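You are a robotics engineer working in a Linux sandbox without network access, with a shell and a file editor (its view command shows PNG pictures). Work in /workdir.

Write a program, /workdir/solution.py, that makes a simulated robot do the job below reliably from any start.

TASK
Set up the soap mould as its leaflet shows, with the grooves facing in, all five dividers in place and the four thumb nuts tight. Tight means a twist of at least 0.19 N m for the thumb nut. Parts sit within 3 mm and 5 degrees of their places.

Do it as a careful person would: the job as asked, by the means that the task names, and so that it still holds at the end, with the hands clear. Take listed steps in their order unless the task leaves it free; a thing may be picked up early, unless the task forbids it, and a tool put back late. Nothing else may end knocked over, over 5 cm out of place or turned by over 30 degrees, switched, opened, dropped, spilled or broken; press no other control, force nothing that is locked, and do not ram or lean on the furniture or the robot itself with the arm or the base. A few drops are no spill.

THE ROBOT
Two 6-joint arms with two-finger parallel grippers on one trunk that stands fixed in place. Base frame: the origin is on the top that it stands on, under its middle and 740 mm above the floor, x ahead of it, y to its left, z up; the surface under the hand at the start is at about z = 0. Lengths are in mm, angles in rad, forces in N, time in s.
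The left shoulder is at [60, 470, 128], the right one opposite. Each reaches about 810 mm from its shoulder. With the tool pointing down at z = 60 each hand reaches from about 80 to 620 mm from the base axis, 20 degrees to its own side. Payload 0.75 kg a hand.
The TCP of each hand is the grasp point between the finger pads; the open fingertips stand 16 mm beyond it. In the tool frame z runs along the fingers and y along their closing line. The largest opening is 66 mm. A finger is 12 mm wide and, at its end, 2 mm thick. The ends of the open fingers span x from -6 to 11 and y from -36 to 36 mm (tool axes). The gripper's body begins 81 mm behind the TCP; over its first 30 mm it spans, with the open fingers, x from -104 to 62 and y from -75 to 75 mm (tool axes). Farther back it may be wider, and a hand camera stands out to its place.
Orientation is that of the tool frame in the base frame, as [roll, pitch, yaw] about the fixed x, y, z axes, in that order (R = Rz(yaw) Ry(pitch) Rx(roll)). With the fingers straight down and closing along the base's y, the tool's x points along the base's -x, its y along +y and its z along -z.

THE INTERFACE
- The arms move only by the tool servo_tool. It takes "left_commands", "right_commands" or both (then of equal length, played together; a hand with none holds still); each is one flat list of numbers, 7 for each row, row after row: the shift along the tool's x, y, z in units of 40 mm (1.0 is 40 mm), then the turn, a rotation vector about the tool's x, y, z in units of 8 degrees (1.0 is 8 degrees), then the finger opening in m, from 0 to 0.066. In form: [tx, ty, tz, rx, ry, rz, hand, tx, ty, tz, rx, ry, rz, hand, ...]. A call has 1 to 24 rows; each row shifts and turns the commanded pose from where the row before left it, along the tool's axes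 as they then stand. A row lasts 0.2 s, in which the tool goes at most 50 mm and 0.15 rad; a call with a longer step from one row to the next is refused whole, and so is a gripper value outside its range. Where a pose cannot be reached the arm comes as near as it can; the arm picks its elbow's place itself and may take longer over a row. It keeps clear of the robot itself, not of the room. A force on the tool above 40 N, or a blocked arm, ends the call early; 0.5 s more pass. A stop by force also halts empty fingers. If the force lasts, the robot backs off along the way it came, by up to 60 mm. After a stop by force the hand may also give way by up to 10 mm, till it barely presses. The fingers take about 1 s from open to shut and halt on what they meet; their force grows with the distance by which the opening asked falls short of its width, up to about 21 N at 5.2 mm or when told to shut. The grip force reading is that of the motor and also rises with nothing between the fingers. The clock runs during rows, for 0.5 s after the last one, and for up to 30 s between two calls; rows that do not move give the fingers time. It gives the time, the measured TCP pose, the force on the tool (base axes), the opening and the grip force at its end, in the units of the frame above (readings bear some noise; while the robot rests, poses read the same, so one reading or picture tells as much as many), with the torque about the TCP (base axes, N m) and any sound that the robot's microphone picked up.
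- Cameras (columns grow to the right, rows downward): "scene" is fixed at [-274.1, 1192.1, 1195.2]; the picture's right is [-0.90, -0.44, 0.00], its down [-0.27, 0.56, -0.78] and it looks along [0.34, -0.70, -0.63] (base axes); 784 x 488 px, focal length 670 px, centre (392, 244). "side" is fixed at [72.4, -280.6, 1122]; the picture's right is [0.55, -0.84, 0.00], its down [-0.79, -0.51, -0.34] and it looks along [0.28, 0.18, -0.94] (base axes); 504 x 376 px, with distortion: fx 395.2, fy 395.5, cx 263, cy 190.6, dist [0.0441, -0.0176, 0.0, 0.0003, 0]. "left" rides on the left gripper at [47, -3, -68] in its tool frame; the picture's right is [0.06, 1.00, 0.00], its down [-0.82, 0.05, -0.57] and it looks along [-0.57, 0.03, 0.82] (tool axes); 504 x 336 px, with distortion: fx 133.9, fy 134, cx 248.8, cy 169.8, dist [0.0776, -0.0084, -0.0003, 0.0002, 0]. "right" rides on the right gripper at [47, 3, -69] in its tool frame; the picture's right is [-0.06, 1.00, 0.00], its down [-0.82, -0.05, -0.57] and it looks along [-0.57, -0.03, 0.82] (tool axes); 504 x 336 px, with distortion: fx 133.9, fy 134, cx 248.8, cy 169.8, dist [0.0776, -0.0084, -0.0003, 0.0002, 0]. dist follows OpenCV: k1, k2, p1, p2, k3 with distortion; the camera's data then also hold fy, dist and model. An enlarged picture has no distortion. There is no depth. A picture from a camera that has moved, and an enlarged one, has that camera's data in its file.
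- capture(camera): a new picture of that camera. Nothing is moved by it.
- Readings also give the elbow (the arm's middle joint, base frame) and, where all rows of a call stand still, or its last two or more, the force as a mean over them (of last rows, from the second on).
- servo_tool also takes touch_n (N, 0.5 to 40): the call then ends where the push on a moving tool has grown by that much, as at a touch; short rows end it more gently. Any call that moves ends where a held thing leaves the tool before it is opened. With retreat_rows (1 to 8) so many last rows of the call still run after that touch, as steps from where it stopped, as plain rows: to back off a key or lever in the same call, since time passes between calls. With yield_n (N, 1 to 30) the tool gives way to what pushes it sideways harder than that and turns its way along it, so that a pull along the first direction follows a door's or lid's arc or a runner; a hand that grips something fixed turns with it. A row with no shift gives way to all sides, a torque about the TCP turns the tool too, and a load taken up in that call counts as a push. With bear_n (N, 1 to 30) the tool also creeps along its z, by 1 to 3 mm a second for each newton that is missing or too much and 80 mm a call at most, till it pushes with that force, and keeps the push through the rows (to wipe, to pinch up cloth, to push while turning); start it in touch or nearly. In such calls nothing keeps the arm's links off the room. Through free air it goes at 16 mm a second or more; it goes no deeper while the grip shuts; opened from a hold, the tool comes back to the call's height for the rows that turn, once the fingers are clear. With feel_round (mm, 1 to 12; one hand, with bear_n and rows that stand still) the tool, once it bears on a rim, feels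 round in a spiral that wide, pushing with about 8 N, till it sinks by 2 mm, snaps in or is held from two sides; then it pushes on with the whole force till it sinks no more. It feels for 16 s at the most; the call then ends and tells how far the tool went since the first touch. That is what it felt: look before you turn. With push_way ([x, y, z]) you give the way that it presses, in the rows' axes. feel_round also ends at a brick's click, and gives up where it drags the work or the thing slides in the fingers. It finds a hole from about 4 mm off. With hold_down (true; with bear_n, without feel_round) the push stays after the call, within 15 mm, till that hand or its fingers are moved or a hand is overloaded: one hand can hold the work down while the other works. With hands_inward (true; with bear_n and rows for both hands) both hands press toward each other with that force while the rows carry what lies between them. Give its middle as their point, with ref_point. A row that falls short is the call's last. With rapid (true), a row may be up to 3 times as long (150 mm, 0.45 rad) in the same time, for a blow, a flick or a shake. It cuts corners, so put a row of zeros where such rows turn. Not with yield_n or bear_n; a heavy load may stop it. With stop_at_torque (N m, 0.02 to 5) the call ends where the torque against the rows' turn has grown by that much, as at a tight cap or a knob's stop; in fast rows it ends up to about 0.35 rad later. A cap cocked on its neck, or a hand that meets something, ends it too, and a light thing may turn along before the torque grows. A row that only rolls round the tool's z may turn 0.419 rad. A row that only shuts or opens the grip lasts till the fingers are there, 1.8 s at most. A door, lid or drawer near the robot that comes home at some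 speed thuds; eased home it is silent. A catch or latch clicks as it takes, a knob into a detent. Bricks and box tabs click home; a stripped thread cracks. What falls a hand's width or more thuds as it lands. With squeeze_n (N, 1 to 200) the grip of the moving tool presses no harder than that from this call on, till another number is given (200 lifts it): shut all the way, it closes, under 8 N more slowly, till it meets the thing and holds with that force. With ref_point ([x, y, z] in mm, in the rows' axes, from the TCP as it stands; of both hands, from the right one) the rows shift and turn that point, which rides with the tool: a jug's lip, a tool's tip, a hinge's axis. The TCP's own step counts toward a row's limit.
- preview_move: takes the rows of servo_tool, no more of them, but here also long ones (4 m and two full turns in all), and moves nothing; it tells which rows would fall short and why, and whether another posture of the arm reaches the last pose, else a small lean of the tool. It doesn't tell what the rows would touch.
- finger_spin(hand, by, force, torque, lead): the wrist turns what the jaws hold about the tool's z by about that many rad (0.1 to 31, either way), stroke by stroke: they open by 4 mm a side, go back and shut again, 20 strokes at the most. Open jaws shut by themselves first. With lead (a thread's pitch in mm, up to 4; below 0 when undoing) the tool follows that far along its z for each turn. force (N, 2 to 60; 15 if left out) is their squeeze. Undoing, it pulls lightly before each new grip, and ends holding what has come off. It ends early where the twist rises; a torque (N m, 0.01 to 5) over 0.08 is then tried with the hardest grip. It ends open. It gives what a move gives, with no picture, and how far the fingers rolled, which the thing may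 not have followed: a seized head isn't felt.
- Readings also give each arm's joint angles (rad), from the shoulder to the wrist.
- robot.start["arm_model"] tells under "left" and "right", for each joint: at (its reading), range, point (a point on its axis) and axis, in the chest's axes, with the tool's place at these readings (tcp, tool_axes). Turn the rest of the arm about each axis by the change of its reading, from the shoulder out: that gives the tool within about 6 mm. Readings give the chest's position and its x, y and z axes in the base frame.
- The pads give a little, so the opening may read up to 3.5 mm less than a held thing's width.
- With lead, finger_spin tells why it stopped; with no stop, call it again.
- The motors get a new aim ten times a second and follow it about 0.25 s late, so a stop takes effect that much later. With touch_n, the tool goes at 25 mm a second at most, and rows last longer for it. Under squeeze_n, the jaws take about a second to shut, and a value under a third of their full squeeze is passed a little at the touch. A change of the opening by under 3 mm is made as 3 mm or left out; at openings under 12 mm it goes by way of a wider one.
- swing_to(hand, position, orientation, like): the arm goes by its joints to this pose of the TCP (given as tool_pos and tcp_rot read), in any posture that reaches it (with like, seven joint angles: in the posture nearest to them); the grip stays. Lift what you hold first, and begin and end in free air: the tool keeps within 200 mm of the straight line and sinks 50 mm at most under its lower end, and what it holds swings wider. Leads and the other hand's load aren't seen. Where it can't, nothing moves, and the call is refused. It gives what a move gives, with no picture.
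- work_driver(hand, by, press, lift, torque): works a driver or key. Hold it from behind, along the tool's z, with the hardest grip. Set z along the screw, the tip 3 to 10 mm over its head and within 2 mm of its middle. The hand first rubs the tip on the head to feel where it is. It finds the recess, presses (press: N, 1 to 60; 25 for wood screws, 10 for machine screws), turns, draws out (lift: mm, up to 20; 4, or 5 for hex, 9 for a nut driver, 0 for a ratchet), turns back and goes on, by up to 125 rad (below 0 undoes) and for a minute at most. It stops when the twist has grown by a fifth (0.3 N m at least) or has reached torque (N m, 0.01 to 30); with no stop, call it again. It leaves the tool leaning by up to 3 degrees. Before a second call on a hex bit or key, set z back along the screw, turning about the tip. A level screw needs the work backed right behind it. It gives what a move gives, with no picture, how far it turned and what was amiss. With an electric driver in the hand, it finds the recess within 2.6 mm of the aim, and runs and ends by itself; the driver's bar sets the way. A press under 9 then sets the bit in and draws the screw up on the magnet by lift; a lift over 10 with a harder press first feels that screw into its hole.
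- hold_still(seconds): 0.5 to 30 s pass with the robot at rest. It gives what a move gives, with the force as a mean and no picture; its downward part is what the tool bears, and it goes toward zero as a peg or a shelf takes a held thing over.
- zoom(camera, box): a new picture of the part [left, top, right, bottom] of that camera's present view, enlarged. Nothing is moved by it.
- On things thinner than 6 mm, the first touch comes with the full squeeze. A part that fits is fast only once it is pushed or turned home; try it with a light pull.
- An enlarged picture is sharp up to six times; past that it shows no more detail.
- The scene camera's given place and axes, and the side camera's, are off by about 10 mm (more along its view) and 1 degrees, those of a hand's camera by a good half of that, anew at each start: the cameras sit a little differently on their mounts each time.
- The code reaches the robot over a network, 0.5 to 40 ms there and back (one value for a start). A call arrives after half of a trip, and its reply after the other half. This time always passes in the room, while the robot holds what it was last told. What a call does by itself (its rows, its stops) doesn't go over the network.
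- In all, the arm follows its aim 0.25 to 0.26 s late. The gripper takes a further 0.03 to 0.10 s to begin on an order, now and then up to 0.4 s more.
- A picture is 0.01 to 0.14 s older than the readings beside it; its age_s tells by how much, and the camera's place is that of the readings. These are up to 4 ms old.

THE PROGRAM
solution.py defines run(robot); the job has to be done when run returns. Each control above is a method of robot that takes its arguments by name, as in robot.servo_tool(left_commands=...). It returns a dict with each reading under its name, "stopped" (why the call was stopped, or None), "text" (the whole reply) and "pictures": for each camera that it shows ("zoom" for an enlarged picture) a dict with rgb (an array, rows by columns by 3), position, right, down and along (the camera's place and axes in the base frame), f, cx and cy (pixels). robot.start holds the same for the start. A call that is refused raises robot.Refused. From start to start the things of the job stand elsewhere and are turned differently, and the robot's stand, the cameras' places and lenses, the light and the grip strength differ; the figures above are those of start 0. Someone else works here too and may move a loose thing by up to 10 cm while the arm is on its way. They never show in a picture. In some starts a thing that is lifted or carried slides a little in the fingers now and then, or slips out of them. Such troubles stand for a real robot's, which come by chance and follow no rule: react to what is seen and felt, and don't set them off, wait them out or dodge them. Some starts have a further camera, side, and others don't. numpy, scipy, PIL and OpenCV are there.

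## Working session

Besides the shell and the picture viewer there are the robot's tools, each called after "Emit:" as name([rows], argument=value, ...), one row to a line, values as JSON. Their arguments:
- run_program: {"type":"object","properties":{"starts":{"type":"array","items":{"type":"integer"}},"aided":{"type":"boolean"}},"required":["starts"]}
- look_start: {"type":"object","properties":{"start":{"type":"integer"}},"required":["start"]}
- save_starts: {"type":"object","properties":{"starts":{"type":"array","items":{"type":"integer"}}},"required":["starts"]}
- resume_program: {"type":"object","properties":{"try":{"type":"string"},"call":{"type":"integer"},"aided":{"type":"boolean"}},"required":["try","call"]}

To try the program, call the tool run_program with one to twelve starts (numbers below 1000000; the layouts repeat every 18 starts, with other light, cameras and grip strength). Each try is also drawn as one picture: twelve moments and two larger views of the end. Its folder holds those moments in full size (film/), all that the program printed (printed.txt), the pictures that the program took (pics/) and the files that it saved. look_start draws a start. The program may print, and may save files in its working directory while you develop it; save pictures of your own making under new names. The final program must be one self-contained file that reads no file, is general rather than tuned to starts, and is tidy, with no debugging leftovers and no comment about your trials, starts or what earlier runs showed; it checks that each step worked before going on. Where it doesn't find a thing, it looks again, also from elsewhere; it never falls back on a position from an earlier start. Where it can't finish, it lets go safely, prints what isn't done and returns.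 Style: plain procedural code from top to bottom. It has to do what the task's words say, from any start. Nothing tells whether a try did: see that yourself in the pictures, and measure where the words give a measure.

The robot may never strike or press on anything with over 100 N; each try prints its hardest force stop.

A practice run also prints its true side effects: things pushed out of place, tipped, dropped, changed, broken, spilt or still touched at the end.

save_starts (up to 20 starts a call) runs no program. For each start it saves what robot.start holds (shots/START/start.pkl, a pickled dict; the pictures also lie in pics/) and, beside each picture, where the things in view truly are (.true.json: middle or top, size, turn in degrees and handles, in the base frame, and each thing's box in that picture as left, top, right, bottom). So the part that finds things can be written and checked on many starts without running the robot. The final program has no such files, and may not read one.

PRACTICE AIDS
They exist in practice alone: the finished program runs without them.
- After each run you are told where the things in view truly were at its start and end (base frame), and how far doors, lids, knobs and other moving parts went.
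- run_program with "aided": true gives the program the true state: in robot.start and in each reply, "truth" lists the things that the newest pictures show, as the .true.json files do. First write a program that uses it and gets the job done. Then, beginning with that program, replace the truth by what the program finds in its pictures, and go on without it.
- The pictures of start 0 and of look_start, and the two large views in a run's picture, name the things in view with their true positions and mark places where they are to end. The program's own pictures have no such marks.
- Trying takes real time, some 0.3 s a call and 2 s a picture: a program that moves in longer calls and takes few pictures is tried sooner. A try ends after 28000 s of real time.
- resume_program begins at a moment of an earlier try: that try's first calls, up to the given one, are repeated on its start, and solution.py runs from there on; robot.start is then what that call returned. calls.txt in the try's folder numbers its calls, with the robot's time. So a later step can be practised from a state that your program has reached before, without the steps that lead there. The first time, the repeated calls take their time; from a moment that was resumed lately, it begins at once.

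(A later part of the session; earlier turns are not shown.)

```bash
cd /workdir && ls && cat src/a_geom.py src/b_shapes.py
```

```text
dev.py
e1.py
e2.py
e3.py
explib.py
kin.py
m1.py
m2.py
m3.py
m4.py
m5.py
m6.py
mont.py
pics
runs
shots
solution.py
src
start0
v
vis0.py
from types import SimpleNamespace as Record

import cv2
import numpy as np
from scipy.spatial.transform import Rotation

# ---------------------------------------------------------------- poses (mm, rad)

X, Y, Z = np.eye(3)
DEG = np.pi / 180


def norm(v):
    return np.linalg.norm(v, axis=-1)


def unit(v):
    return np.asarray(v, float) / (norm(v)[..., None] + 1e-12)


def turn(rotvec):
    return cv2.Rodrigues(np.asarray(rotvec, float).reshape(3, 1))[0]


def rotvec(R):
    return Rotation.from_matrix(R).as_rotvec()


def pose(p=(0, 0, 0), R=np.eye(3)):
    T = np.eye(4)
    T[:3, :3], T[:3, 3] = R, p
    return T


def inv(T):
    return pose(-T[:3, :3].T @ T[:3, 3], T[:3, :3].T)


def apply(T, points):
    return np.asarray(points, float) @ T[:3, :3].T + T[:3, 3]


def shifted(T, d):
    return pose(T[:3, 3] + d, T[:3, :3])


def turned(T, rv, about):
    """T turned by the rotation vector rv about the point `about`."""
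    R = turn(rv)
    return pose(about + R @ (T[:3, 3] - about), R @ T[:3, :3])


def from_vec(v):
    return pose(v[:3], turn(v[3:]))


def to_vec(T):
    return np.r_[T[:3, 3], rotvec(T[:3, :3])]


def between(A, B, share):
    step = rotvec(A[:3, :3].T @ B[:3, :3])
    return pose(A[:3, 3] + share * (B[:3, 3] - A[:3, 3]), A[:3, :3] @ turn(share * step))


def gap(A, B):
    """Distance and angle between two poses."""
    return norm(A[:3, 3] - B[:3, 3]), norm(rotvec(A[:3, :3].T @ B[:3, :3]))


# ---------------------------------------------------------------- shapes of the kit
# A shape is a set of edge points (place, tangent, the two faces' normals), round shafts
# whose outline depends on the view, and boxes that hide what lies behind them.

def new_shape(colour):
    return Record(colour=colour, edges=np.zeros((0, 4, 3)), shafts=[], boxes=[])


def add_line(shape, a, b, n1, n2, step=0.5):
    a, b = np.array(a, float), np.array(b, float)
    length = norm(b - a)
    trim = min(0.8, length / 4) / length
    t = np.linspace(trim, 1 - trim, int(length / step) + 1)[:, None]
    rows = np.broadcast_arrays(a + t * (b - a), unit(b - a), unit(n1), unit(n2))
    shape.edges = np.concatenate([shape.edges, np.stack(rows, 1)])


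def add_ring(shape, centre, radius, face, outward=1):
    t = np.linspace(0, 2 * np.pi, int(radius * 4 * np.pi), endpoint=False)[:, None]
    out = np.cos(t) * X + np.sin(t) * Y
    rows = np.broadcast_arrays(np.array(centre) + radius * out, np.cross(Z, out), face * Z, outward * out)
    shape.edges = np.concatenate([shape.edges, np.stack(rows, 1)])


def add_shaft(shape, x, y, radius, z0, z1, rings=(1, -1)):
    shape.shafts.append((x, y, radius, z0, z1))
    for face in rings:
        add_ring(shape, (x, y, z1 if face > 0 else z0), radius, face)
    for a, b in ((0.92, 0.37), (0.37, 0.92), (0.7, 0.7)):
        shape.boxes.append([(x - a * radius, y - b * radius, z0), (x + a * radius, y + b * radius, z1)])


def add_slab(shape, outline, half, gaps=()):
    """A board with this anticlockwise x-z outline; the top edge of its +y face has gaps."""
    points = np.array([(x, 0, z) for x, z in outline], float)
    ends = np.roll(points, -1, 0)
    normals = np.cross(Y, unit(ends - points))
    for a, b, n, before in zip(points, ends, normals, np.roll(normals, 1, 0)):
        add_line(shape, a - half * Y, a + half * Y, n, before)
        add_line(shape, a - half * Y, b - half * Y, n, -Y)
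        cuts = [a[0], b[0]]
        if abs(n[2]) > 0.9:
            cuts = sorted(cuts + [x for g in gaps for x in g if min(cuts) < x < max(cuts)])
        for x0, x1 in zip(cuts[::2], cuts[1::2]):
            add_line(shape, (x0, half, a[2]), (x1, half, b[2]), n, Y)


def add_block(shape, x, y, z0, z1):
    add_slab(shape, [(-x, z0), (x, z0), (x, z1), (-x, z1)], y)
    shape.boxes.append([(-x, -y, z0), (x, y, z1)])


def wall_shape(half, height, ears_up, grooves):
    shape, top, body = new_shape("wood"), height / 2, half - D.lap
    lap = D.ear - top
    if ears_up:
        right = [(body, -top), (body, lap), (half, lap), (half, top)]
    else:
        right = [(half, -top), (half, lap), (body, lap), (body, top)]
    add_slab(shape, right + [(-x, z) for x, z in right[::-1]], 8, [(g - D.mouth, g + D.mouth) for g in grooves])
    ear = (lap, top) if ears_up else (-top, lap)
    shape.boxes += [[(-body, -8, -top), (body, 8, top)], [(-half, -8, ear[0]), (half, 8, ear[1])]]
    for side in (-1, 1):
        add_ring(shape, (side * (half - 8), 0, ear[1]), D.hole, 1, -1)
        add_ring(shape, (side * (half - 8), 0, ear[0]), D.hole, -1, -1)
        for g in grooves:
            add_line(shape, (g + side * D.mouth, 8, top), (g + side * D.mouth, 8 - D.depth, top), Z, -side * X)
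            add_line(shape, (g + side * D.groove, 8, -top), (g + side * D.groove, 8, top - D.flare), Y, -side * X)
    for g in grooves:
        add_line(shape, (g - D.mouth, 8 - D.depth, top), (g + D.mouth, 8 - D.depth, top), Z, Y)
    return shape


def divider_shape(colour, half, slots, slots_up):
    shape = new_shape(colour)
    outline = [(-half, -16), (half, -16), (half, 16)]
    for s in sorted(slots, reverse=True):
        side = [(D.slot_mouth, 16), (D.slot, 16 - D.slot_flare), (D.slot, D.slot_end)]
        outline += [(s + x, z) for x, z in side] + [(s - x, z) for x, z in side[::-1]]
    outline.append((-half, 16))
    if not slots_up:
        outline = [(-x, -z) for x, z in outline]
    add_slab(shape, outline, 2)
    shape.boxes.append([(-half, -2, -16), (half, 2, 16)])
    return shape


def bar_shape():
    shape = new_shape("brown")
    add_block(shape, 122, 8, -6, 6)
    for side in (-1, 1):
        for face in (-1, 1):
            add_ring(shape, (side * 114, 0, 6 * face), D.hole, face, -1)
    return shape


def lid_shape():
    shape = new_shape("wood")
    add_block(shape, 105, 83, D.lid0, D.lid1)
    shape.boxes.append([(-D.plug_x, -D.plug_y, -21.5), (D.plug_x, D.plug_y, D.lid0)])
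    return shape


def knob_shape():
    shape = new_shape("brown")
    add_shaft(shape, 0, 0, D.neck, D.lid1, D.knob0, rings=(-1,))
    add_shaft(shape, 0, 0, D.knob, D.knob0, 21.5)
    return shape


def nut_shape():
    shape = new_shape("black")
    add_shaft(shape, 0, 0, D.nut, D.nut0, 8)
    add_shaft(shape, 0, 0, D.boss, -8, D.nut0, rings=(-1,))
    add_ring(shape, (0, 0, 8), D.nut_hole, 1, -1)
    return shape


def plate_shape():
    shape = new_shape("white")
    add_block(shape, D.plate_x, D.plate_y, D.plate_z0, D.plate_z)
    return shape


def rods_shape():
    shape = new_shape("steel")
    for x in (-75, 75):
        for y in (-114, 114):
            add_shaft(shape, x, y, D.rod, D.plate_z, D.rod_top - 2, rings=(-1,))
            add_ring(shape, (x, y, D.rod_top), D.rod_tip, 1)
    return shape


def mat_shape():
    shape = new_shape("grey")
    add_block(shape, D.mat_x, D.mat_y, 0, 10)
    return shape


D = Record(lap=16.5, ear=20.1, mouth=4.5, depth=6, groove=2.6, flare=6, hole=3.8, slot_mouth=4.6, slot=2.6, slot_flare=5, slot_end=-0.8,
           lid0=-15.3, lid1=-5.6, plug_x=100, plug_y=62, neck=11.7, knob0=13.5, knob=14.3, nut=12.3, nut0=-3.5, boss=7.5, nut_hole=3.2,
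           plate_x=94.8, plate_y=133.8, plate_z=26, plate_z0=14.2, rod=2.95, rod_top=102.6, rod_tip=2, mat_x=179.8, mat_y=439.8, gl=54, gs=23)


def make_shapes():
    return {"long wall": wall_shape(122, 40, False, (-D.gl, 0, D.gl)), "short wall": wall_shape(83, 50, True, (-D.gs, D.gs)),
            "long divider": divider_shape("blue", 111, (-D.gl, 0, D.gl), True), "short divider": divider_shape("yellow", 72, (-D.gs, D.gs), False),
            "bar": bar_shape(), "lid": lid_shape(), "knob": knob_shape(), "nut": nut_shape(), "plate": plate_shape(), "rods": rods_shape(), "mat": mat_shape()}
```

```bash
cd /workdir && cat src/c_fit.py && cat dev.py && cat kin.py && cat explib.py
```

```text
# ---------------------------------------------------------------- fitting shapes to pictures
# Cameras and things hang on frames; a frame has a pose in its parent and a belief about it.

def new_frame(T, parent=None):
    return Record(T=T.copy(), parent=parent, mean=T.copy(), cov=np.eye(6))


def believe(frame, T, mm, degrees):
    """Expect the frame at T, give or take so much along and about its parent's axes."""
    axes = np.kron(np.eye(2), T[:3, :3])
    sigma = np.r_[np.broadcast_to(mm, 3), np.broadcast_to(degrees, 3) * DEG]
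    frame.T, frame.mean, frame.cov = T.copy(), T.copy(), axes.T @ np.diag(sigma ** 2) @ axes
    return frame


def chain(frame):
    return [frame] + chain(frame.parent) if frame else []


def world(frame):
    return world(frame.parent) @ frame.T if frame else np.eye(4)


def new_view(picture, frame, white=1.0):
    rgb = cv2.GaussianBlur((picture["rgb"] / white).astype(np.float32), (0, 0), 0.7)
    gx, gy = (cv2.Sobel(rgb, cv2.CV_32F, *d, scale=1 / 8) for d in ((1, 0), (0, 1)))
    return Record(frame=frame, rgb=rgb, gx=gx, gy=gy, grain=float(np.median(norm(gx))), f=picture["f"],
                  centre=np.array([picture["cx"], picture["cy"]]) - 0.5, size=np.array(rgb.shape[1::-1]), maps={})


def ramp(value, zero, one):
    return np.clip((value - zero) / (one - zero), 0, 1)


def colour_map(view, colour):
    """How much each pixel looks like that material, from 0 to 1."""
    if not view.maps:
        red, green, blue = np.log(view.rgb + 6).transpose(2, 0, 1)
        warm, deep, light = red - green, green - blue, view.rgb.mean(-1)
        hue = warm / np.maximum(deep, 0.05)
        plain = ramp(abs(warm + deep), 0.45, 0.25)
        view.maps = {
            "blue": ramp(-warm - deep, 0.3, 0.55),
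            "yellow": ramp(deep, 0.45, 0.8) * ramp(hue, 0.48, 0.33),
            "wood": ramp(deep, 0.15, 0.27) * ramp(hue, 0.2, 0.32) * ramp(hue, 0.95, 0.72) * ramp(light, 8, 25),
            "brown": ramp(warm, 0.08, 0.18) * ramp(hue, 0.6, 0.85),
            "black": ramp(light, 90, 45) * ramp(abs(warm + deep), 0.9, 0.5),
            "grey": plain * ramp(light, 25, 45),
            "white": plain * ramp(light, 50, 110),
            "steel": 0.8 * plain}
    return view.maps[colour]


def project(view, points):
    local = apply(inv(world(view.frame)), points)
    return local[..., :2] / np.maximum(local[..., 2:], 1e-3) * view.f + view.centre


def sample(image, uv):
    uv = uv.astype(np.float32)
    return cv2.remap(image, uv[..., 0], uv[..., 1], cv2.INTER_LINEAR)


def hidden(eye, points, things):
    """Which points are hidden from the eye by the things' boxes."""
    out = np.zeros(len(points), bool)
    for thing in things:
        back = inv(world(thing.frame))
        start = apply(back, eye)
        ray = apply(back, points) - start + 1e-9
        boxes = np.array(thing.shape.boxes, float).reshape(-1, 2, 1, 3)
        a, b = (boxes[:, 0] + 0.3 - start) / ray, (boxes[:, 1] - 0.3 - start) / ray
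        near, far = np.minimum(a, b).max(-1), np.maximum(a, b).min(-1)
        out |= ((near < far) & (near < 1) & (far > 0)).any(0)
    return out


def outline(shape, eye):
    """All edge points of a shape for an eye in its own frame."""
    edges = [shape.edges]
    for x, y, radius, z0, z1 in shape.shafts:
        towards = (eye - (x, y, 0)) * (1, 1, 0)
        sine = min(radius / norm(towards), 0.99)
        z = np.arange(z0 + 0.8, z1 - 0.5, 0.5)[:, None]
        for side in (-1, 1):
            out = sine * unit(towards) + side * np.sqrt(1 - sine ** 2) * np.cross(Z, unit(towards))
            rows = (x, y, 0) + radius * out + z * Z, Z, out + unit(towards) / 4, out - unit(towards) / 4
            edges.append(np.stack(np.broadcast_arrays(*rows), 1))
    return np.concatenate(edges)


def seen_edges(view, thing, blockers, spacing=5):
    """The thing's edge points that the view should show, some pixels apart."""
    C, T = world(view.frame), world(thing.frame)
    eye = apply(inv(T), C[:3, 3])
    edges = outline(thing.shape, eye)
    facing = np.einsum("nkj,nj->nk", edges[:, 2:], unit(eye - edges[:, 0]))
    points = apply(T, edges[:, 0])
    uv = project(view, points)
    along = project(view, points + 0.5 * edges[:, 1] @ T[:3, :3].T) - uv
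    keep = np.flatnonzero((facing.max(1) > 0.03) & (uv > 3).all(1) & (uv < view.size - 4).all(1))
    keep = keep[np.diff(np.cumsum(norm(along[keep])) // spacing, prepend=-1) > 0]
    keep = keep[~hidden(C[:3, 3], points[keep], blockers)]
    points, uv = points[keep], uv[keep]
    normal = unit(along[keep])[:, ::-1] * (1, -1)
    outward = project(view, points + 0.1 * edges[keep, 2:].sum(1) @ T[:3, :3].T) - uv
    normal *= np.where((normal * outward).sum(1) < 0, -1, 1)[:, None]
    return Record(points=points, uv=uv, normal=normal, rim=facing[keep].min(1) < 0.03, index=keep)


def edge_slopes(view, thing, seen, free):
    """How far each edge point moves along its normal as the free frames move."""
    C = world(view.frame)
    local = apply(inv(C), seen.points)
    pull = np.c_[seen.normal, -(seen.normal * local[:, :2]).sum(1) / local[:, 2]] * view.f / local[:, 2:]
    pull = pull @ C[:3, :3].T
    columns = []
    for frame in free:
        sign = any(f is frame for f in chain(thing.frame)) - any(f is frame for f in chain(view.frame))
        W = world(frame)
        columns += [sign * pull @ W[:3, :3], sign * np.cross(seen.points - W[:3, 3], pull) @ W[:3, :3]]
    return np.hstack(columns)


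def edge_candidates(view, thing, seen, reach, count=5):
    """For each edge point the best picture edges along its normal: offsets and merits."""
    widest = int(reach.max()) + 3
    steps = np.arange(-widest, widest + 1)
    uv = seen.uv[:, None] + steps[:, None] * seen.normal[:, None]
    nx, ny = seen.normal.T[..., None, None]
    side = 1.5 * seen.normal[:, None, ::-1] * (1, -1)
    gx, gy = (sum(sample(g, uv + k * side) for k in (-1, 0, 1)) / 3 for g in (view.gx, view.gy))
    across, along = norm(gx * nx + gy * ny), norm(gy * nx - gx * ny)
    merit = np.clip(across - 1.5 * along - view.grain, 0, None) / (across + 0.025 * (sample(view.rgb, uv).mean(-1) + 25))
    own = sample(colour_map(view, thing.shape.colour), uv)
    inner, outer = np.roll(own, 2, 1), np.roll(own, -2, 1)
    merit *= np.where(seen.rim[:, None], (0.1 + 0.9 * inner) * (1 - 0.5 * outer), 0.1 + 0.6 * np.minimum(inner, outer))
    if thing.shape.colour in ("white", "black"):
        brighter_outside = (gx * nx + gy * ny).sum(-1) > 0
        merit *= np.where(seen.rim[:, None] & (brighter_outside == (thing.shape.colour == "white")), 0.2, 1)
    before, after = np.roll(across, 1, 1), np.roll(across, -1, 1)
    merit *= (across > before) & (across >= after) & (abs(steps) <= reach[:, None])
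    offset = steps + 0.5 * (after - before) / np.maximum(2 * across - before - after, 1e-9)
    best = np.argsort(-merit * np.exp(-(steps / reach[:, None]) ** 2), 1)[:, :count]
    return np.clip(np.take_along_axis(offset, best, 1), -widest, widest), np.take_along_axis(merit, best, 1)


def settle(slopes, offsets, merits, blur, weight, info, away, starts, widths):
    """Robust linear fit from several starts; returns the best step, its information and its support."""
    steps, rows = starts, slopes * np.sqrt(weight)[:, None]
    outer = (rows[:, :, None] * rows[:, None]).reshape(len(rows), -1)
    for width in widths:
        sigma = np.hypot(blur, width)
        miss = offsets - (steps @ slopes.T)[..., None]
        like = merits * np.exp(-0.5 * (miss / sigma[:, None]) ** 2)
        share = like / (like.sum(-1, keepdims=True) + 0.15) / sigma[:, None] ** 2
        H = (share.sum(-1) @ outer).reshape(-1, *info.shape) + info
        pull = ((share * miss).sum(-1) * weight) @ slopes - (steps + away) @ info
        steps = steps + np.linalg.solve(H, pull[..., None])[..., 0]
    miss = offsets - (steps @ slopes.T)[..., None]
    support = (merits * np.exp(-0.5 * (miss / (1.5 * blur[:, None])) ** 2)).max(-1)
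    score = 3 * support @ weight - 0.5 * (((steps + away) @ info) * (steps + away)).sum(1)
    best = np.argmax(score)
    return steps[best], H[best], support[best]


def fit(views, things, free, blockers, tries=24, rounds=3):
    """Move the free frames till the things' edges lie on those in the views.

    Leaves each free frame's uncertainty in .spread, and on each thing how many edge
    points were in view (.shown) and how well the pictures bore them out (.match).
    """
    info = np.zeros((6 * len(free),) * 2)
    for k, frame in enumerate(free):
        info[6 * k:6 * k + 6, 6 * k:6 * k + 6] = np.linalg.inv(frame.cov)
    cov = prior = np.linalg.inv(info)
    rng = np.random.default_rng(0)
    for n in range(rounds):
        found = []
        for view in views:
            for k, thing in enumerate(things):
                seen = seen_edges(view, thing, blockers)
                if len(seen.uv) >= 3:
                    slopes = edge_slopes(view, thing, seen, free)
                    sigma = np.sqrt(((slopes @ (cov + prior / 30 ** n)) * slopes).sum(1))
                    offsets, merits = edge_candidates(view, thing, seen, np.clip(2.5 * sigma + 3, 3, 60))
                    blur = np.hypot(0.6, 0.15 * view.f / norm(seen.points - world(view.frame)[:3, 3]))
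                    weight = np.full(len(blur), 0.4 / np.sqrt(1 + len(blur) / 80))
                    found.append((slopes, offsets, merits, blur, weight, np.minimum(sigma, 25), np.full(len(blur), k)))
        if not found:
            support = owner = np.zeros(0)
            break
        slopes, offsets, merits, blur, weight, sigma, owner = map(np.concatenate, zip(*found))
        away = np.concatenate([to_vec(inv(frame.mean) @ frame.T) for frame in free])
        starts = rng.standard_normal((tries if n == 0 else 1, len(info))) @ np.linalg.cholesky(prior).T
        starts[0] = 0
        widths = [sigma * s for s in (0.6, 0.5, 0.4, 0.3, 0.2, 0.15, 0.1, 0.05, 0.02, 0, 0)]
        step, H, support = settle(slopes, offsets, merits, blur, weight, info, away, starts, widths)
        cov = np.linalg.inv(H)
        for k, frame in enumerate(free):
            frame.T = frame.T @ from_vec(step[6 * k:6 * k + 6])
    for k, frame in enumerate(free):
        frame.spread = cov[6 * k:6 * k + 6, 6 * k:6 * k + 6]
    for k, thing in enumerate(things):
        thing.shown = int((owner == k).sum())
        thing.match = float(support[owner == k].sum() / max(thing.shown, 1))
    return cov
import pickle,json,glob,time,sys,os
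SRC=os.environ.get('SRC','a_geom b_shapes c_fit').split()
for _f in SRC: exec(compile(open(f'/workdir/src/{_f}.py').read(),_f,'exec'))
np.set_printoptions(precision=2,suppress=True,linewidth=170)
from vis0 import camT,rect,stack
if 'colour_map' not in globals():
    def colour_map(view,c): return np.full(view.rgb.shape[:2],0.7,np.float32)
def draw(view,things,blockers=None,k=1.5,crop=None):
    im=cv2.resize(np.clip(view.rgb,0,255).astype(np.uint8)[...,::-1],None,fx=k,fy=k,interpolation=cv2.INTER_CUBIC)
    for t in things:
        s=seen_edges(view,t,blockers if blockers is not None else things,spacing=4)
        for p,r in zip(s.uv,s.rim): 
            cv2.circle(im,tuple(np.round(((p+.5)*k-.5)*16).astype(int)),8,(0,255,0) if r else (255,0,255),-1,cv2.LINE_AA,4)
    return im
NAME={'long mould wall':'long wall','short mould wall':'short wall','clamp bar':'bar','mould lid':'lid','thumb nut':'nut'}
def truth(i):
    T={}
    for f in glob.glob(f'/workdir/shots/{i%18}/pics/*.true.json'):
        for t in json.load(open(f))['things']: T[(t['name'],tuple(t['centre']))]=t
    return [(NAME.get(t['name'],t['name']),pose(t['centre'],turn(Z*t['yaw']*DEG)),t['tilt']) for k,t in sorted(T.items())]
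def undist(p):
    if 'dist' not in p: return p
    K=np.array([[p['f'],0,p['cx']-.5],[0,p['fy'],p['cy']-.5],[0,0,1]]);K2=K.copy();K2[1,1]=K2[0,0]=p['f']*(1.075 if p['f']<200 else 1.02)
    q=dict(p);q['rgb']=cv2.undistort(p['rgb'],K,np.array(p['dist'],float),None,K2);q['f']=K2[0,0];del q['dist'];return q
def y0_of(i): return [T[1,3] for k,T,t in truth(i) if k=='long divider'][0]+300
def true_things(i,SH):
    th=lambda k,fr: Record(kind=k,shape=SH[k],frame=fr)
    y0=y0_of(i);base=new_frame(pose((313,y0,0)))
    things=[th('plate',base),th('rods',base),th('mat',new_frame(pose((385,y0,0))))]
    for k,T,tilt in truth(i):
        if tilt: continue
        fr=new_frame(T);things.append(th(k,fr))
        if k=='lid':things.append(th('knob',fr));fr.T[2,3]=31.5
    return things
import numpy as np
from scipy.spatial.transform import Rotation as Rot
np.set_printoptions(precision=2,suppress=True,linewidth=170)
J=[0,1,3,4,5,6]
def rotm(a,t):
    K=np.array([[0,-a[2],a[1]],[a[2],0,-a[0]],[-a[1],a[0],0]]);return np.eye(3)+np.sin(t)*K+(1-np.cos(t))*K@K
class Arm:
    def __init__(s,start,h):
        m=start['arm_model'][h];s.at=np.array(m['at'])[J];s.p=np.array(m['point'])[J]+start['chest position'];a=np.array(m['axis'])[J];s.a=a/np.linalg.norm(a,axis=1)[:,None]
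        s.T=np.eye(4);s.T[:3,:3]=Rot.from_matrix(np.array(m['tool_axes']).T).as_matrix();s.T[:3,3]=np.array(m['tcp'])+start['chest position']
    def fk(s,q,jac=False):
        M=np.eye(4);A=[];P=[]
        for i in range(6):
            A.append(M[:3,:3]@s.a[i]);P.append(M[:3,:3]@s.p[i]+M[:3,3])
            R=rotm(s.a[i],q[i]-s.at[i]);E=np.eye(4);E[:3,:3]=R;E[:3,3]=s.p[i]-R@s.p[i];M=M@E
        T=M@s.T
        if jac:
            A=np.array(A);P=np.array(P);return T,np.vstack([np.cross(A,T[:3,3]-P).T,A.T]),P,A
        return T
    def ik(s,T,q):
        q=np.array(q,float)
        for _ in range(50):
            C,Jm,_,_=s.fk(q,True);e=np.r_[T[:3,3]-C[:3,3],Rot.from_matrix(T[:3,:3]@C[:3,:3].T).as_rotvec()]
            d=np.linalg.solve(Jm,e);q+=d*min(1,0.3/max(1e-9,abs(d).max()))
            if abs(d).max()<1e-7:break
        return q
import numpy as np, pickle
from scipy.spatial.transform import Rotation as Rot
np.set_printoptions(precision=2,suppress=True,linewidth=160)
LOG=[]
def pose(r,h):
    T=np.eye(4);T[:3,:3]=Rot.from_euler('xyz',r[h+'_tcp_rot']).as_matrix();T[:3,3]=r[h+'_tool_pos'];return T
def down(x,y,z,yaw=0,pitch=0,roll=0):
    T=np.eye(4);T[:3,:3]=Rot.from_euler('z',yaw,degrees=True).as_matrix()@np.diag([-1.,1,-1])@Rot.from_euler('yx',[pitch,roll],degrees=True).as_matrix();T[:3,3]=[x,y,z];return T
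class S: pass
def init(robot):
    S.robot=robot;S.r=robot.start;S.cmd={h:pose(robot.start,h) for h in('left','right')};S.w={'left':.066,'right':.066}
    log('start',robot.start)
def log(tag,r,**k):
    d={a:b for a,b in r.items() if a not in('text',)}
    d['tag']=tag;d['cmd']={h:S.cmd[h].copy() for h in S.cmd};d.update(k);LOG.append(d)
def save(): pickle.dump(LOG,open('log.pkl','wb'))
def rows_to(A,B,w,step=25,ang=0.12,n=None):
    rv=Rot.from_matrix(A[:3,:3].T@B[:3,:3]).as_rotvec();d=B[:3,3]-A[:3,3]
    n=n or max(1,int(np.ceil(max(np.linalg.norm(d)/step,np.linalg.norm(rv)/ang))))
    R=A[:3,:3];out=[]
    for i in range(n):
        out.append(list(R.T@d/n/40)+list(rv/n/np.radians(8))+[w]);R=R@Rot.from_rotvec(rv/n).as_matrix()
    return out
def go(h,T,step=25,still=0,tag='go',show=True,**k):
    rows=rows_to(S.cmd[h],T,S.w[h],step)+[[0]*6+[S.w[h]]]*still
    S.cmd[h]=T.copy()
    for i in range(0,len(rows),24):
        r=S.robot.servo_tool(**{h+'_commands':[float(v) for row in rows[i:i+24] for v in row]},**k)
        if r['stopped']: print('STOP',r['stopped']);break
    S.r=r;log(tag,r,hand=h)
    P=pose(r,h)
    if show: print(tag,h,'t',r['clock'],'cmd',T[:3,3],'err',P[:3,3]-T[:3,3],np.degrees(Rot.from_matrix(P[:3,:3]@T[:3,:3].T).as_rotvec()),'F',r[h+'_wrist_force'],'w',r[h+'_width'])
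    return r
def cap(c,tag='cap'):
    r=S.robot.capture(camera=c);log(tag,r,cam=c,state={a:b for a,b in S.r.items() if a not in('pictures','text')});return r
def zoom(c,box,tag='zoom'):
    r=S.robot.zoom(camera=c,box=box);log(tag,r,cam=c,box=box,state={a:b for a,b in S.r.items() if a not in('pictures','text')});return r
def cam_of(h):
    P=pose(S.r,h);s=1 if h=='left' else -1
    C=np.eye(4);C[:3,:3]=np.array([[.06*s,1,0],[-.82,.05*s,-.57],[-.57,.03*s,.82]]).T;C[:3,3]=[47,-3*s,-68];return P@C
def zoom_at(c,p,k,tag='zoom'):
    pic=S.robot.start['pictures'][c];H,W=pic['rgb'].shape[:2]
    if c in('left','right'): C=cam_of(c);R=C[:3,:3];t=C[:3,3]
    else: R=np.array([pic['right'],pic['down'],pic['along']]).T;t=np.array(pic['position'])
    v=R.T@(np.array(p)-t);x=v[:2]/v[2];r2=x@x;d=pic.get('dist',[0,0]);x=x*(1+d[0]*r2+d[1]*r2*r2)
    u=pic['cx']+pic['f']*x[0];w=pic['cy']+pic['f']*x[1]
    u=np.clip(u,W/k/2,W-W/k/2);w=np.clip(w,H/k/2,H-H/k/2)
    return zoom(c,[float(u-W/k/2),float(w-H/k/2),float(u+W/k/2),float(w+H/k/2)],tag)
```

```bash
cd /workdir && cat m5.py && cat m6.py && cat vis0.py && cat e3.py && ls runs runs/005_start0 runs/005_start0/pics | head -40
```

```text
from dev import *
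from kin import Arm,J
from explib import pose as rpose
from scipy.optimize import least_squares
out=pickle.load(open('v/cal.pkl','rb'))
def grav(A,q):
    T,Jm,P,Ax=A.fk(q,True)
    pts=[(1,(P[1]+P[2])/2+(P[2]-P[1])*.2,.8),(2,P[2]+(P[4]-P[2])*.35,.32),(3,P[2]+(P[4]-P[2])*.85,.41),(4,(P[4]+P[5])/2,.12),(5,T[:3,3]-110*T[:3,2]+8*T[:3,0],.6)]
    return np.array([sum(np.cross(p-P[j],[0,0,-9.81*m])@Ax[j]/1000 for l,p,m in pts if l>=j) for j in range(6)])
for feats in [['off'],['off','g'],['off','g','dir'],['off','g','dir','base'],['off','g','dir','sg']]:
  print(feats)
  for key in [k for k in out if isinstance(k,tuple)]:
    i,h=key;A=Arm(out[i],h);R=out[key]
    Q=np.array([np.array(r['st'][h+'_joint angles'])[J] for r in R]);G=np.array([grav(A,q) for q in Q]);dr=np.sign(np.diff(Q,axis=0,prepend=Q[:1]))
    Qr=np.array([A.ik(rpose(r['st'],h),q) for r,q in zip(R,Q)])
    F={'off':np.ones_like(Q),'g':G,'dir':dr,'q':Q-Q.mean(0),'sg':np.tanh(G/.05)}
    fs=[f for f in feats if f!='base']
    def res(x,raw=False):
        M=from_vec(x[:6]*np.r_[1,1,1,.001,.001,.001]);B=from_vec(x[6:12]*np.r_[1,1,1,.001,.001,.001]*('base' in feats));dq=sum(F[f]*x[12+6*k:18+6*k]/1000 for k,f in enumerate(fs))
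        e=np.array([to_vec(inv(r['C'])@B@A.fk(q+d)@r['M']@M) for r,q,d in zip(R,Qr,dq)])
        if raw:return e
        return np.r_[(e/np.r_[.5,.5,.5,.002,.002,.002]).ravel(),x[:3]/6,x[3:6]/12,x[6:12]/10,x[12:]/50]
    x=np.zeros(12+6*len(fs))
    for it in range(4):
        r0=res(x);Jx=np.array([(res(x+d)-r0)/.01 for d in .01*np.eye(len(x))]).T if it<2 else Jx
        w=np.ones(len(r0));dx=0*x
        for _ in range(8):
            dx=-np.linalg.lstsq(Jx*w[:,None],r0*w,rcond=None)[0];w=1/np.sqrt(np.maximum(1,abs(r0+Jx@dx)/2))
        x+=dx
    r=Record(x=x);e=res(r.x,1)
    if feats==['off'] and key in((0,'right'),(11,'right')):
        M=from_vec(x[:6]*np.r_[1,1,1,.001,.001,.001])
        for rr,q,g,dd,ee in list(zip(R,Qr,G,dr,e))[:16]:print(q,((A.ik(rr['C']@inv(rr['M']@M),q)-q)*1000).round(0),g,ee[:3].round(1))
    print('  ',key,'rms',np.sqrt((e**2).mean(0))/np.r_[1,1,1,DEG,DEG,DEG],*([] if feats[-1] not in('dir',) else ['M',r.x[:6].round(1),*[f'{f} {r.x[12+6*k:18+6*k].round(1)}' for k,f in enumerate(fs)]]))
print(np.abs(Qr-Q).mean(0)*1000)
from dev import *
from kin import Arm,J
from explib import pose as rpose
out=pickle.load(open('v/cal.pkl','rb'));MM={}
sc=np.r_[1,1,1,.001,.001,.001]
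for key in [k for k in out if isinstance(k,tuple)]:
    i,h=key;A=Arm(out[i],h);R=out[key]
    Q=np.array([np.array(r['st'][h+'_joint angles'])[J] for r in R]);dr=np.sign(np.diff(Q,axis=0,prepend=Q[:1]))
    M0=pose(np.mean([r['M'][:3,3] for r in R],0),Rotation.from_matrix([r['M'][:3,:3] for r in R]).mean().as_matrix())
    Qr=np.array([A.ik(r['given']@inv(M0),q) for r,q in zip(R,Q)])
    def res(x,raw=False):
        M=from_vec(x[:6]*sc);B=from_vec(x[6:12]*sc);dq=(x[12:18]+dr*x[18:24]+np.sin(Q[:,1:2])*x[24]*np.eye(6)[1])/1000
        e=np.array([to_vec(inv(r['C'])@B@A.fk(q+d)@M0@M) for r,q,d in zip(R,Qr,dq)])
        return e if raw else np.r_[(e/np.r_[.5,.5,.5,.002,.002,.002]).ravel(),x[:3]/6,x[3:6]/12,x[6:12]/15,x[12:18]/50,x[18:24]/3,x[24]/10]
    x=np.zeros(25)
    for it in range(3):
        r0=res(x);Jx=np.array([(res(x+d)-r0)/.01 for d in .01*np.eye(len(x))]).T;w=np.ones(len(r0))
        for _ in range(8):
            dx=-np.linalg.lstsq(Jx*w[:,None],r0*w,rcond=None)[0];w=1/np.sqrt(np.maximum(1,abs(r0+Jx@dx)/2))
        x+=dx
    cov=np.linalg.inv(Jx.T@Jx)[:6,:6]*sc*sc[:,None];MM[key]=(M0@from_vec(x[:6]*sc),cov)
    print(key,'rms',np.sqrt((res(x,1)**2).mean(0))/np.r_[1,1,1,DEG,DEG,DEG],'M',x[:6].round(1),'B',x[6:12].round(1),'off',x[12:18].round(0),'dir',x[18:].round(1))
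    if i==0:print(M0.round(4).tolist())
F=dict(xa=6.01,ua=2.01,zt=16.01,xb=11.01,ub=13.01,xc=-6.01,uc=0.01,xd=-11.01,ud=2.01)
def fshape(s):
    sh=new_shape('black');P=lambda x,u,z:(x,s*u,z)
    add_line(sh,P(F['xa'],F['ua'],F['zt']),P(F['xb'],F['ub'],-15),X,s*Y+Z*.6-X*.3)
    add_line(sh,P(F['xc'],F['uc'],F['zt']),P(F['xd'],F['ud'],-35),-s*Y+X*.4,-X)
    add_line(sh,P(F['xa']-2,F['uc'],F['zt']),P(F['xc'],F['uc'],F['zt']),-s*Y-Z*.2,Z)
    return sh
S=[]
for (i,h),(M,cov) in MM.items():
    L=pickle.load(open(f'runs/005_start{i}/log.pkl','rb'));fr=new_frame(M);fr.cov=cov
    S.append((fr,[(new_view(d['pictures']['zoom'],fr),d['state'][h+'_width']) for d in L if d['tag']=='finger' and d['cam']==h and d['state'][h+'_width']>10]));del L
keys=list(F)
for it,sg in enumerate([8,6,5,4,3,2,1.5,1,.8,.8]):
    n=6*len(S);H=np.zeros((n+len(keys),)*2);g=np.zeros(len(H));H[n:,n:]=np.eye(len(keys))*.05;ims=[]
    for a,(fr,V) in enumerate(S):
        I=np.linalg.inv(fr.cov);H[6*a:6*a+6,6*a:6*a+6]+=I;g[6*a:6*a+6]-=I@to_vec(inv(fr.mean)@fr.T)
        for v,w in V:
            T=[Record(shape=fshape(s),frame=new_frame(pose((0,s*w/2,0)))) for s in(-1,1)]
            for s_,t in zip((-1,1),T):
                s=seen_edges(v,t,[],3)
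                if len(s.uv)<3:continue
                Jm=np.zeros((len(s.uv),len(H)));Jm[:,6*a:6*a+6]=edge_slopes(v,t,s,[fr])
                for j,k in enumerate(keys):
                    F[k]+=1e-5;e=fshape(s_).edges;F[k]-=1e-5
                    Jm[:,n+j]=((project(v,apply(t.frame.T,e[s.index,0]))-s.uv)*s.normal).sum(1)/1e-5
                off,mer=edge_candidates(v,t,s,np.full(len(s.uv),3*sg+2));like=mer**2*np.exp(-.5*(off/sg)**2);sh=like/(like.sum(1,keepdims=True)+.1)
                H+=Jm.T@(Jm*(sh.sum(1)*.1)[:,None]);g+=Jm.T@((sh*off).sum(1)*.1)
            if it==9 and a in(1,4):ims.append(draw(v,T,[],1.2))
    d=np.linalg.solve(H,g)
    for a,(fr,V) in enumerate(S):fr.T=fr.T@from_vec(d[6*a:6*a+6])
    for k,x in zip(keys,d[n:]):F[k]+=x
print({k:(round(F[k],2),round(s,2)) for k,s in zip(keys,np.sqrt(np.diag(np.linalg.inv(H)))[n:])})
for fr,V in S:print(to_vec(inv(fr.mean)@fr.T)/np.r_[1,1,1,DEG,DEG,DEG])
cv2.imwrite('v/a.png',stack([ims[k] for k in(0,1,5,6,9,11)],3))
import numpy as np, cv2, pickle
from scipy.spatial.transform import Rotation as Rot
np.set_printoptions(precision=2,suppress=True,linewidth=170)
def camT(p):
    T=np.eye(4);T[:3,:3]=Rot.from_matrix(np.array([p['right'],p['down'],p['along']]).T).as_matrix();T[:3,3]=p['position'];return T
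def proj(p,T,X):
    v=(np.asarray(X,float)-T[:3,3])@T[:3,:3];return v[...,:2]/v[...,2:]*p['f']+[p['cx'],p['cy']]
def rect(p,T,o,ex,ey,xr,yr,s=8,grid=10,off=-0.5):
    xs=np.arange(xr[0],xr[1],1/s);ys=np.arange(yr[1],yr[0],-1/s)
    X=np.array(o)+xs[None,:,None]*np.array(ex)+ys[:,None,None]*np.array(ey)
    uv=(proj(p,T,X)+off).astype(np.float32);im=cv2.remap(p['rgb'],uv[...,0],uv[...,1],cv2.INTER_CUBIC)
    im=np.ascontiguousarray(im[...,::-1]);ov=im.copy()
    for x in np.arange(np.ceil(xr[0]/grid)*grid,xr[1],grid):
        u=int(round((x-xr[0])*s));cv2.line(ov,(u,0),(u,len(ys)),(0,255,0),1);cv2.putText(im,'%g'%x,(u+1,10),0,.35,(0,0,255))
    for y in np.arange(np.ceil(yr[0]/grid)*grid,yr[1],grid):
        u=int(round((yr[1]-y)*s));cv2.line(ov,(0,u),(len(xs),u),(0,255,0),1);cv2.putText(im,'%g'%y,(0,u-1),0,.35,(0,0,255))
    return cv2.addWeighted(im,.7,ov,.3,0)
def stack(ims,cols):
    h=max(i.shape[0] for i in ims);w=max(i.shape[1] for i in ims);rows=-(-len(ims)//cols);M=np.zeros((h*rows,w*cols,3),np.uint8)
    for k,i in enumerate(ims):M[k//cols*h:k//cols*h+i.shape[0],k%cols*w:k%cols*w+i.shape[1]]=i
    return M
import time
def run(robot):
    init(robot)
    t=time.time()
    tr=robot.start['truth']
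    y0=[x['centre'][1] for x in tr if x['name']=='long divider'][0]+300
    go('left',down(250,560,300));go('right',down(250,-560,300))
    cap('scene');cap('side')
    zoom_at('scene',(315,y0,30),2.5);zoom_at('side',(315,y0,30),3)
    P=[(315+a,y0+b,50) for a in(-75,75) for b in(-114,114)]+[x['centre'] for x in tr if x['name']in('mould lid','thumb nut') or x['tilt']]+[(310,y0-342,20),(490,y0-240,20),(490,y0-360,20)]
    for p in P: zoom_at('scene',p,6)
    zoom_at('side',[x['centre'] for x in tr if x['name']=='mould lid'][0],5)
    rng=np.random.default_rng(int(abs(robot.start['left_tool_pos'][0])))
    for h in('left','right'):
        s=1 if h=='left' else -1
        A=Arm(robot.start,h);q=np.array(S.r[h+'_joint angles'])[J]
        go(h,down(315,s*150+y0*.5,200))
        for w in (0.066,0.04,0.02,0.0):
            S.w[h]=w;go(h,S.cmd[h],still=6);zoom(h,[0,0,504,336],'finger');zoom(h,[126,84,378,252],'finger')
        S.w[h]=0.066;go(h,S.cmd[h],still=6)
        n=0;yaw0=0
        while n<26:
            yaw=np.clip(yaw0+rng.uniform(-70,70),-120,120)
            T=down(rng.uniform(200,500),y0+s*rng.uniform(-60,380),rng.uniform(130,220),yaw,rng.uniform(-25,25),rng.uniform(-12,12))
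            wr=T[:3,3]-200*T[:3,2]-[60,470*s,128]
            if not 300<np.linalg.norm(wr)<590: continue
            a=np.arctan2(wr[1],wr[0])*-s if h=='left' else np.arctan2(wr[1],wr[0])
            q=A.ik(T,np.array(S.r[h+'_joint angles'])[J])
            if abs(q[5])>2.8 or abs(q[4])>2.1 or q[1]>1.15 or np.abs(A.fk(q)-T).max()>.01: continue
            go(h,T,step=40,show=False,tag='cal');yaw0=yaw;n+=1
            zoom(h,[0,0,504,336],'cal');zoom(h,[126,0,378,168],'cal2')
        go(h,down(300,s*400,300),step=40);go(h,down(250,s*560,300),step=40)
    print(time.time()-t)
    save()
runs:
002_start1
003_start1
004_start1
005_start0
005_start10
005_start11

runs/005_start0:
calls.txt
film
film.png
log.pkl
pics
printed.txt
solution.py

runs/005_start0/pics:
000_left.json
000_left.png
000_right.json
000_right.png
000_scene.json
000_scene.png
000_side.json
000_side.png
004_scene.json
004_scene.png
005_side.json
005_side.png
006_zoom.json
006_zoom.png
007_zoom.json
007_zoom.png
008_zoom.json
008_zoom.png
009_zoom.json
009_zoom.png
010_zoom.json
010_zoom.png
```

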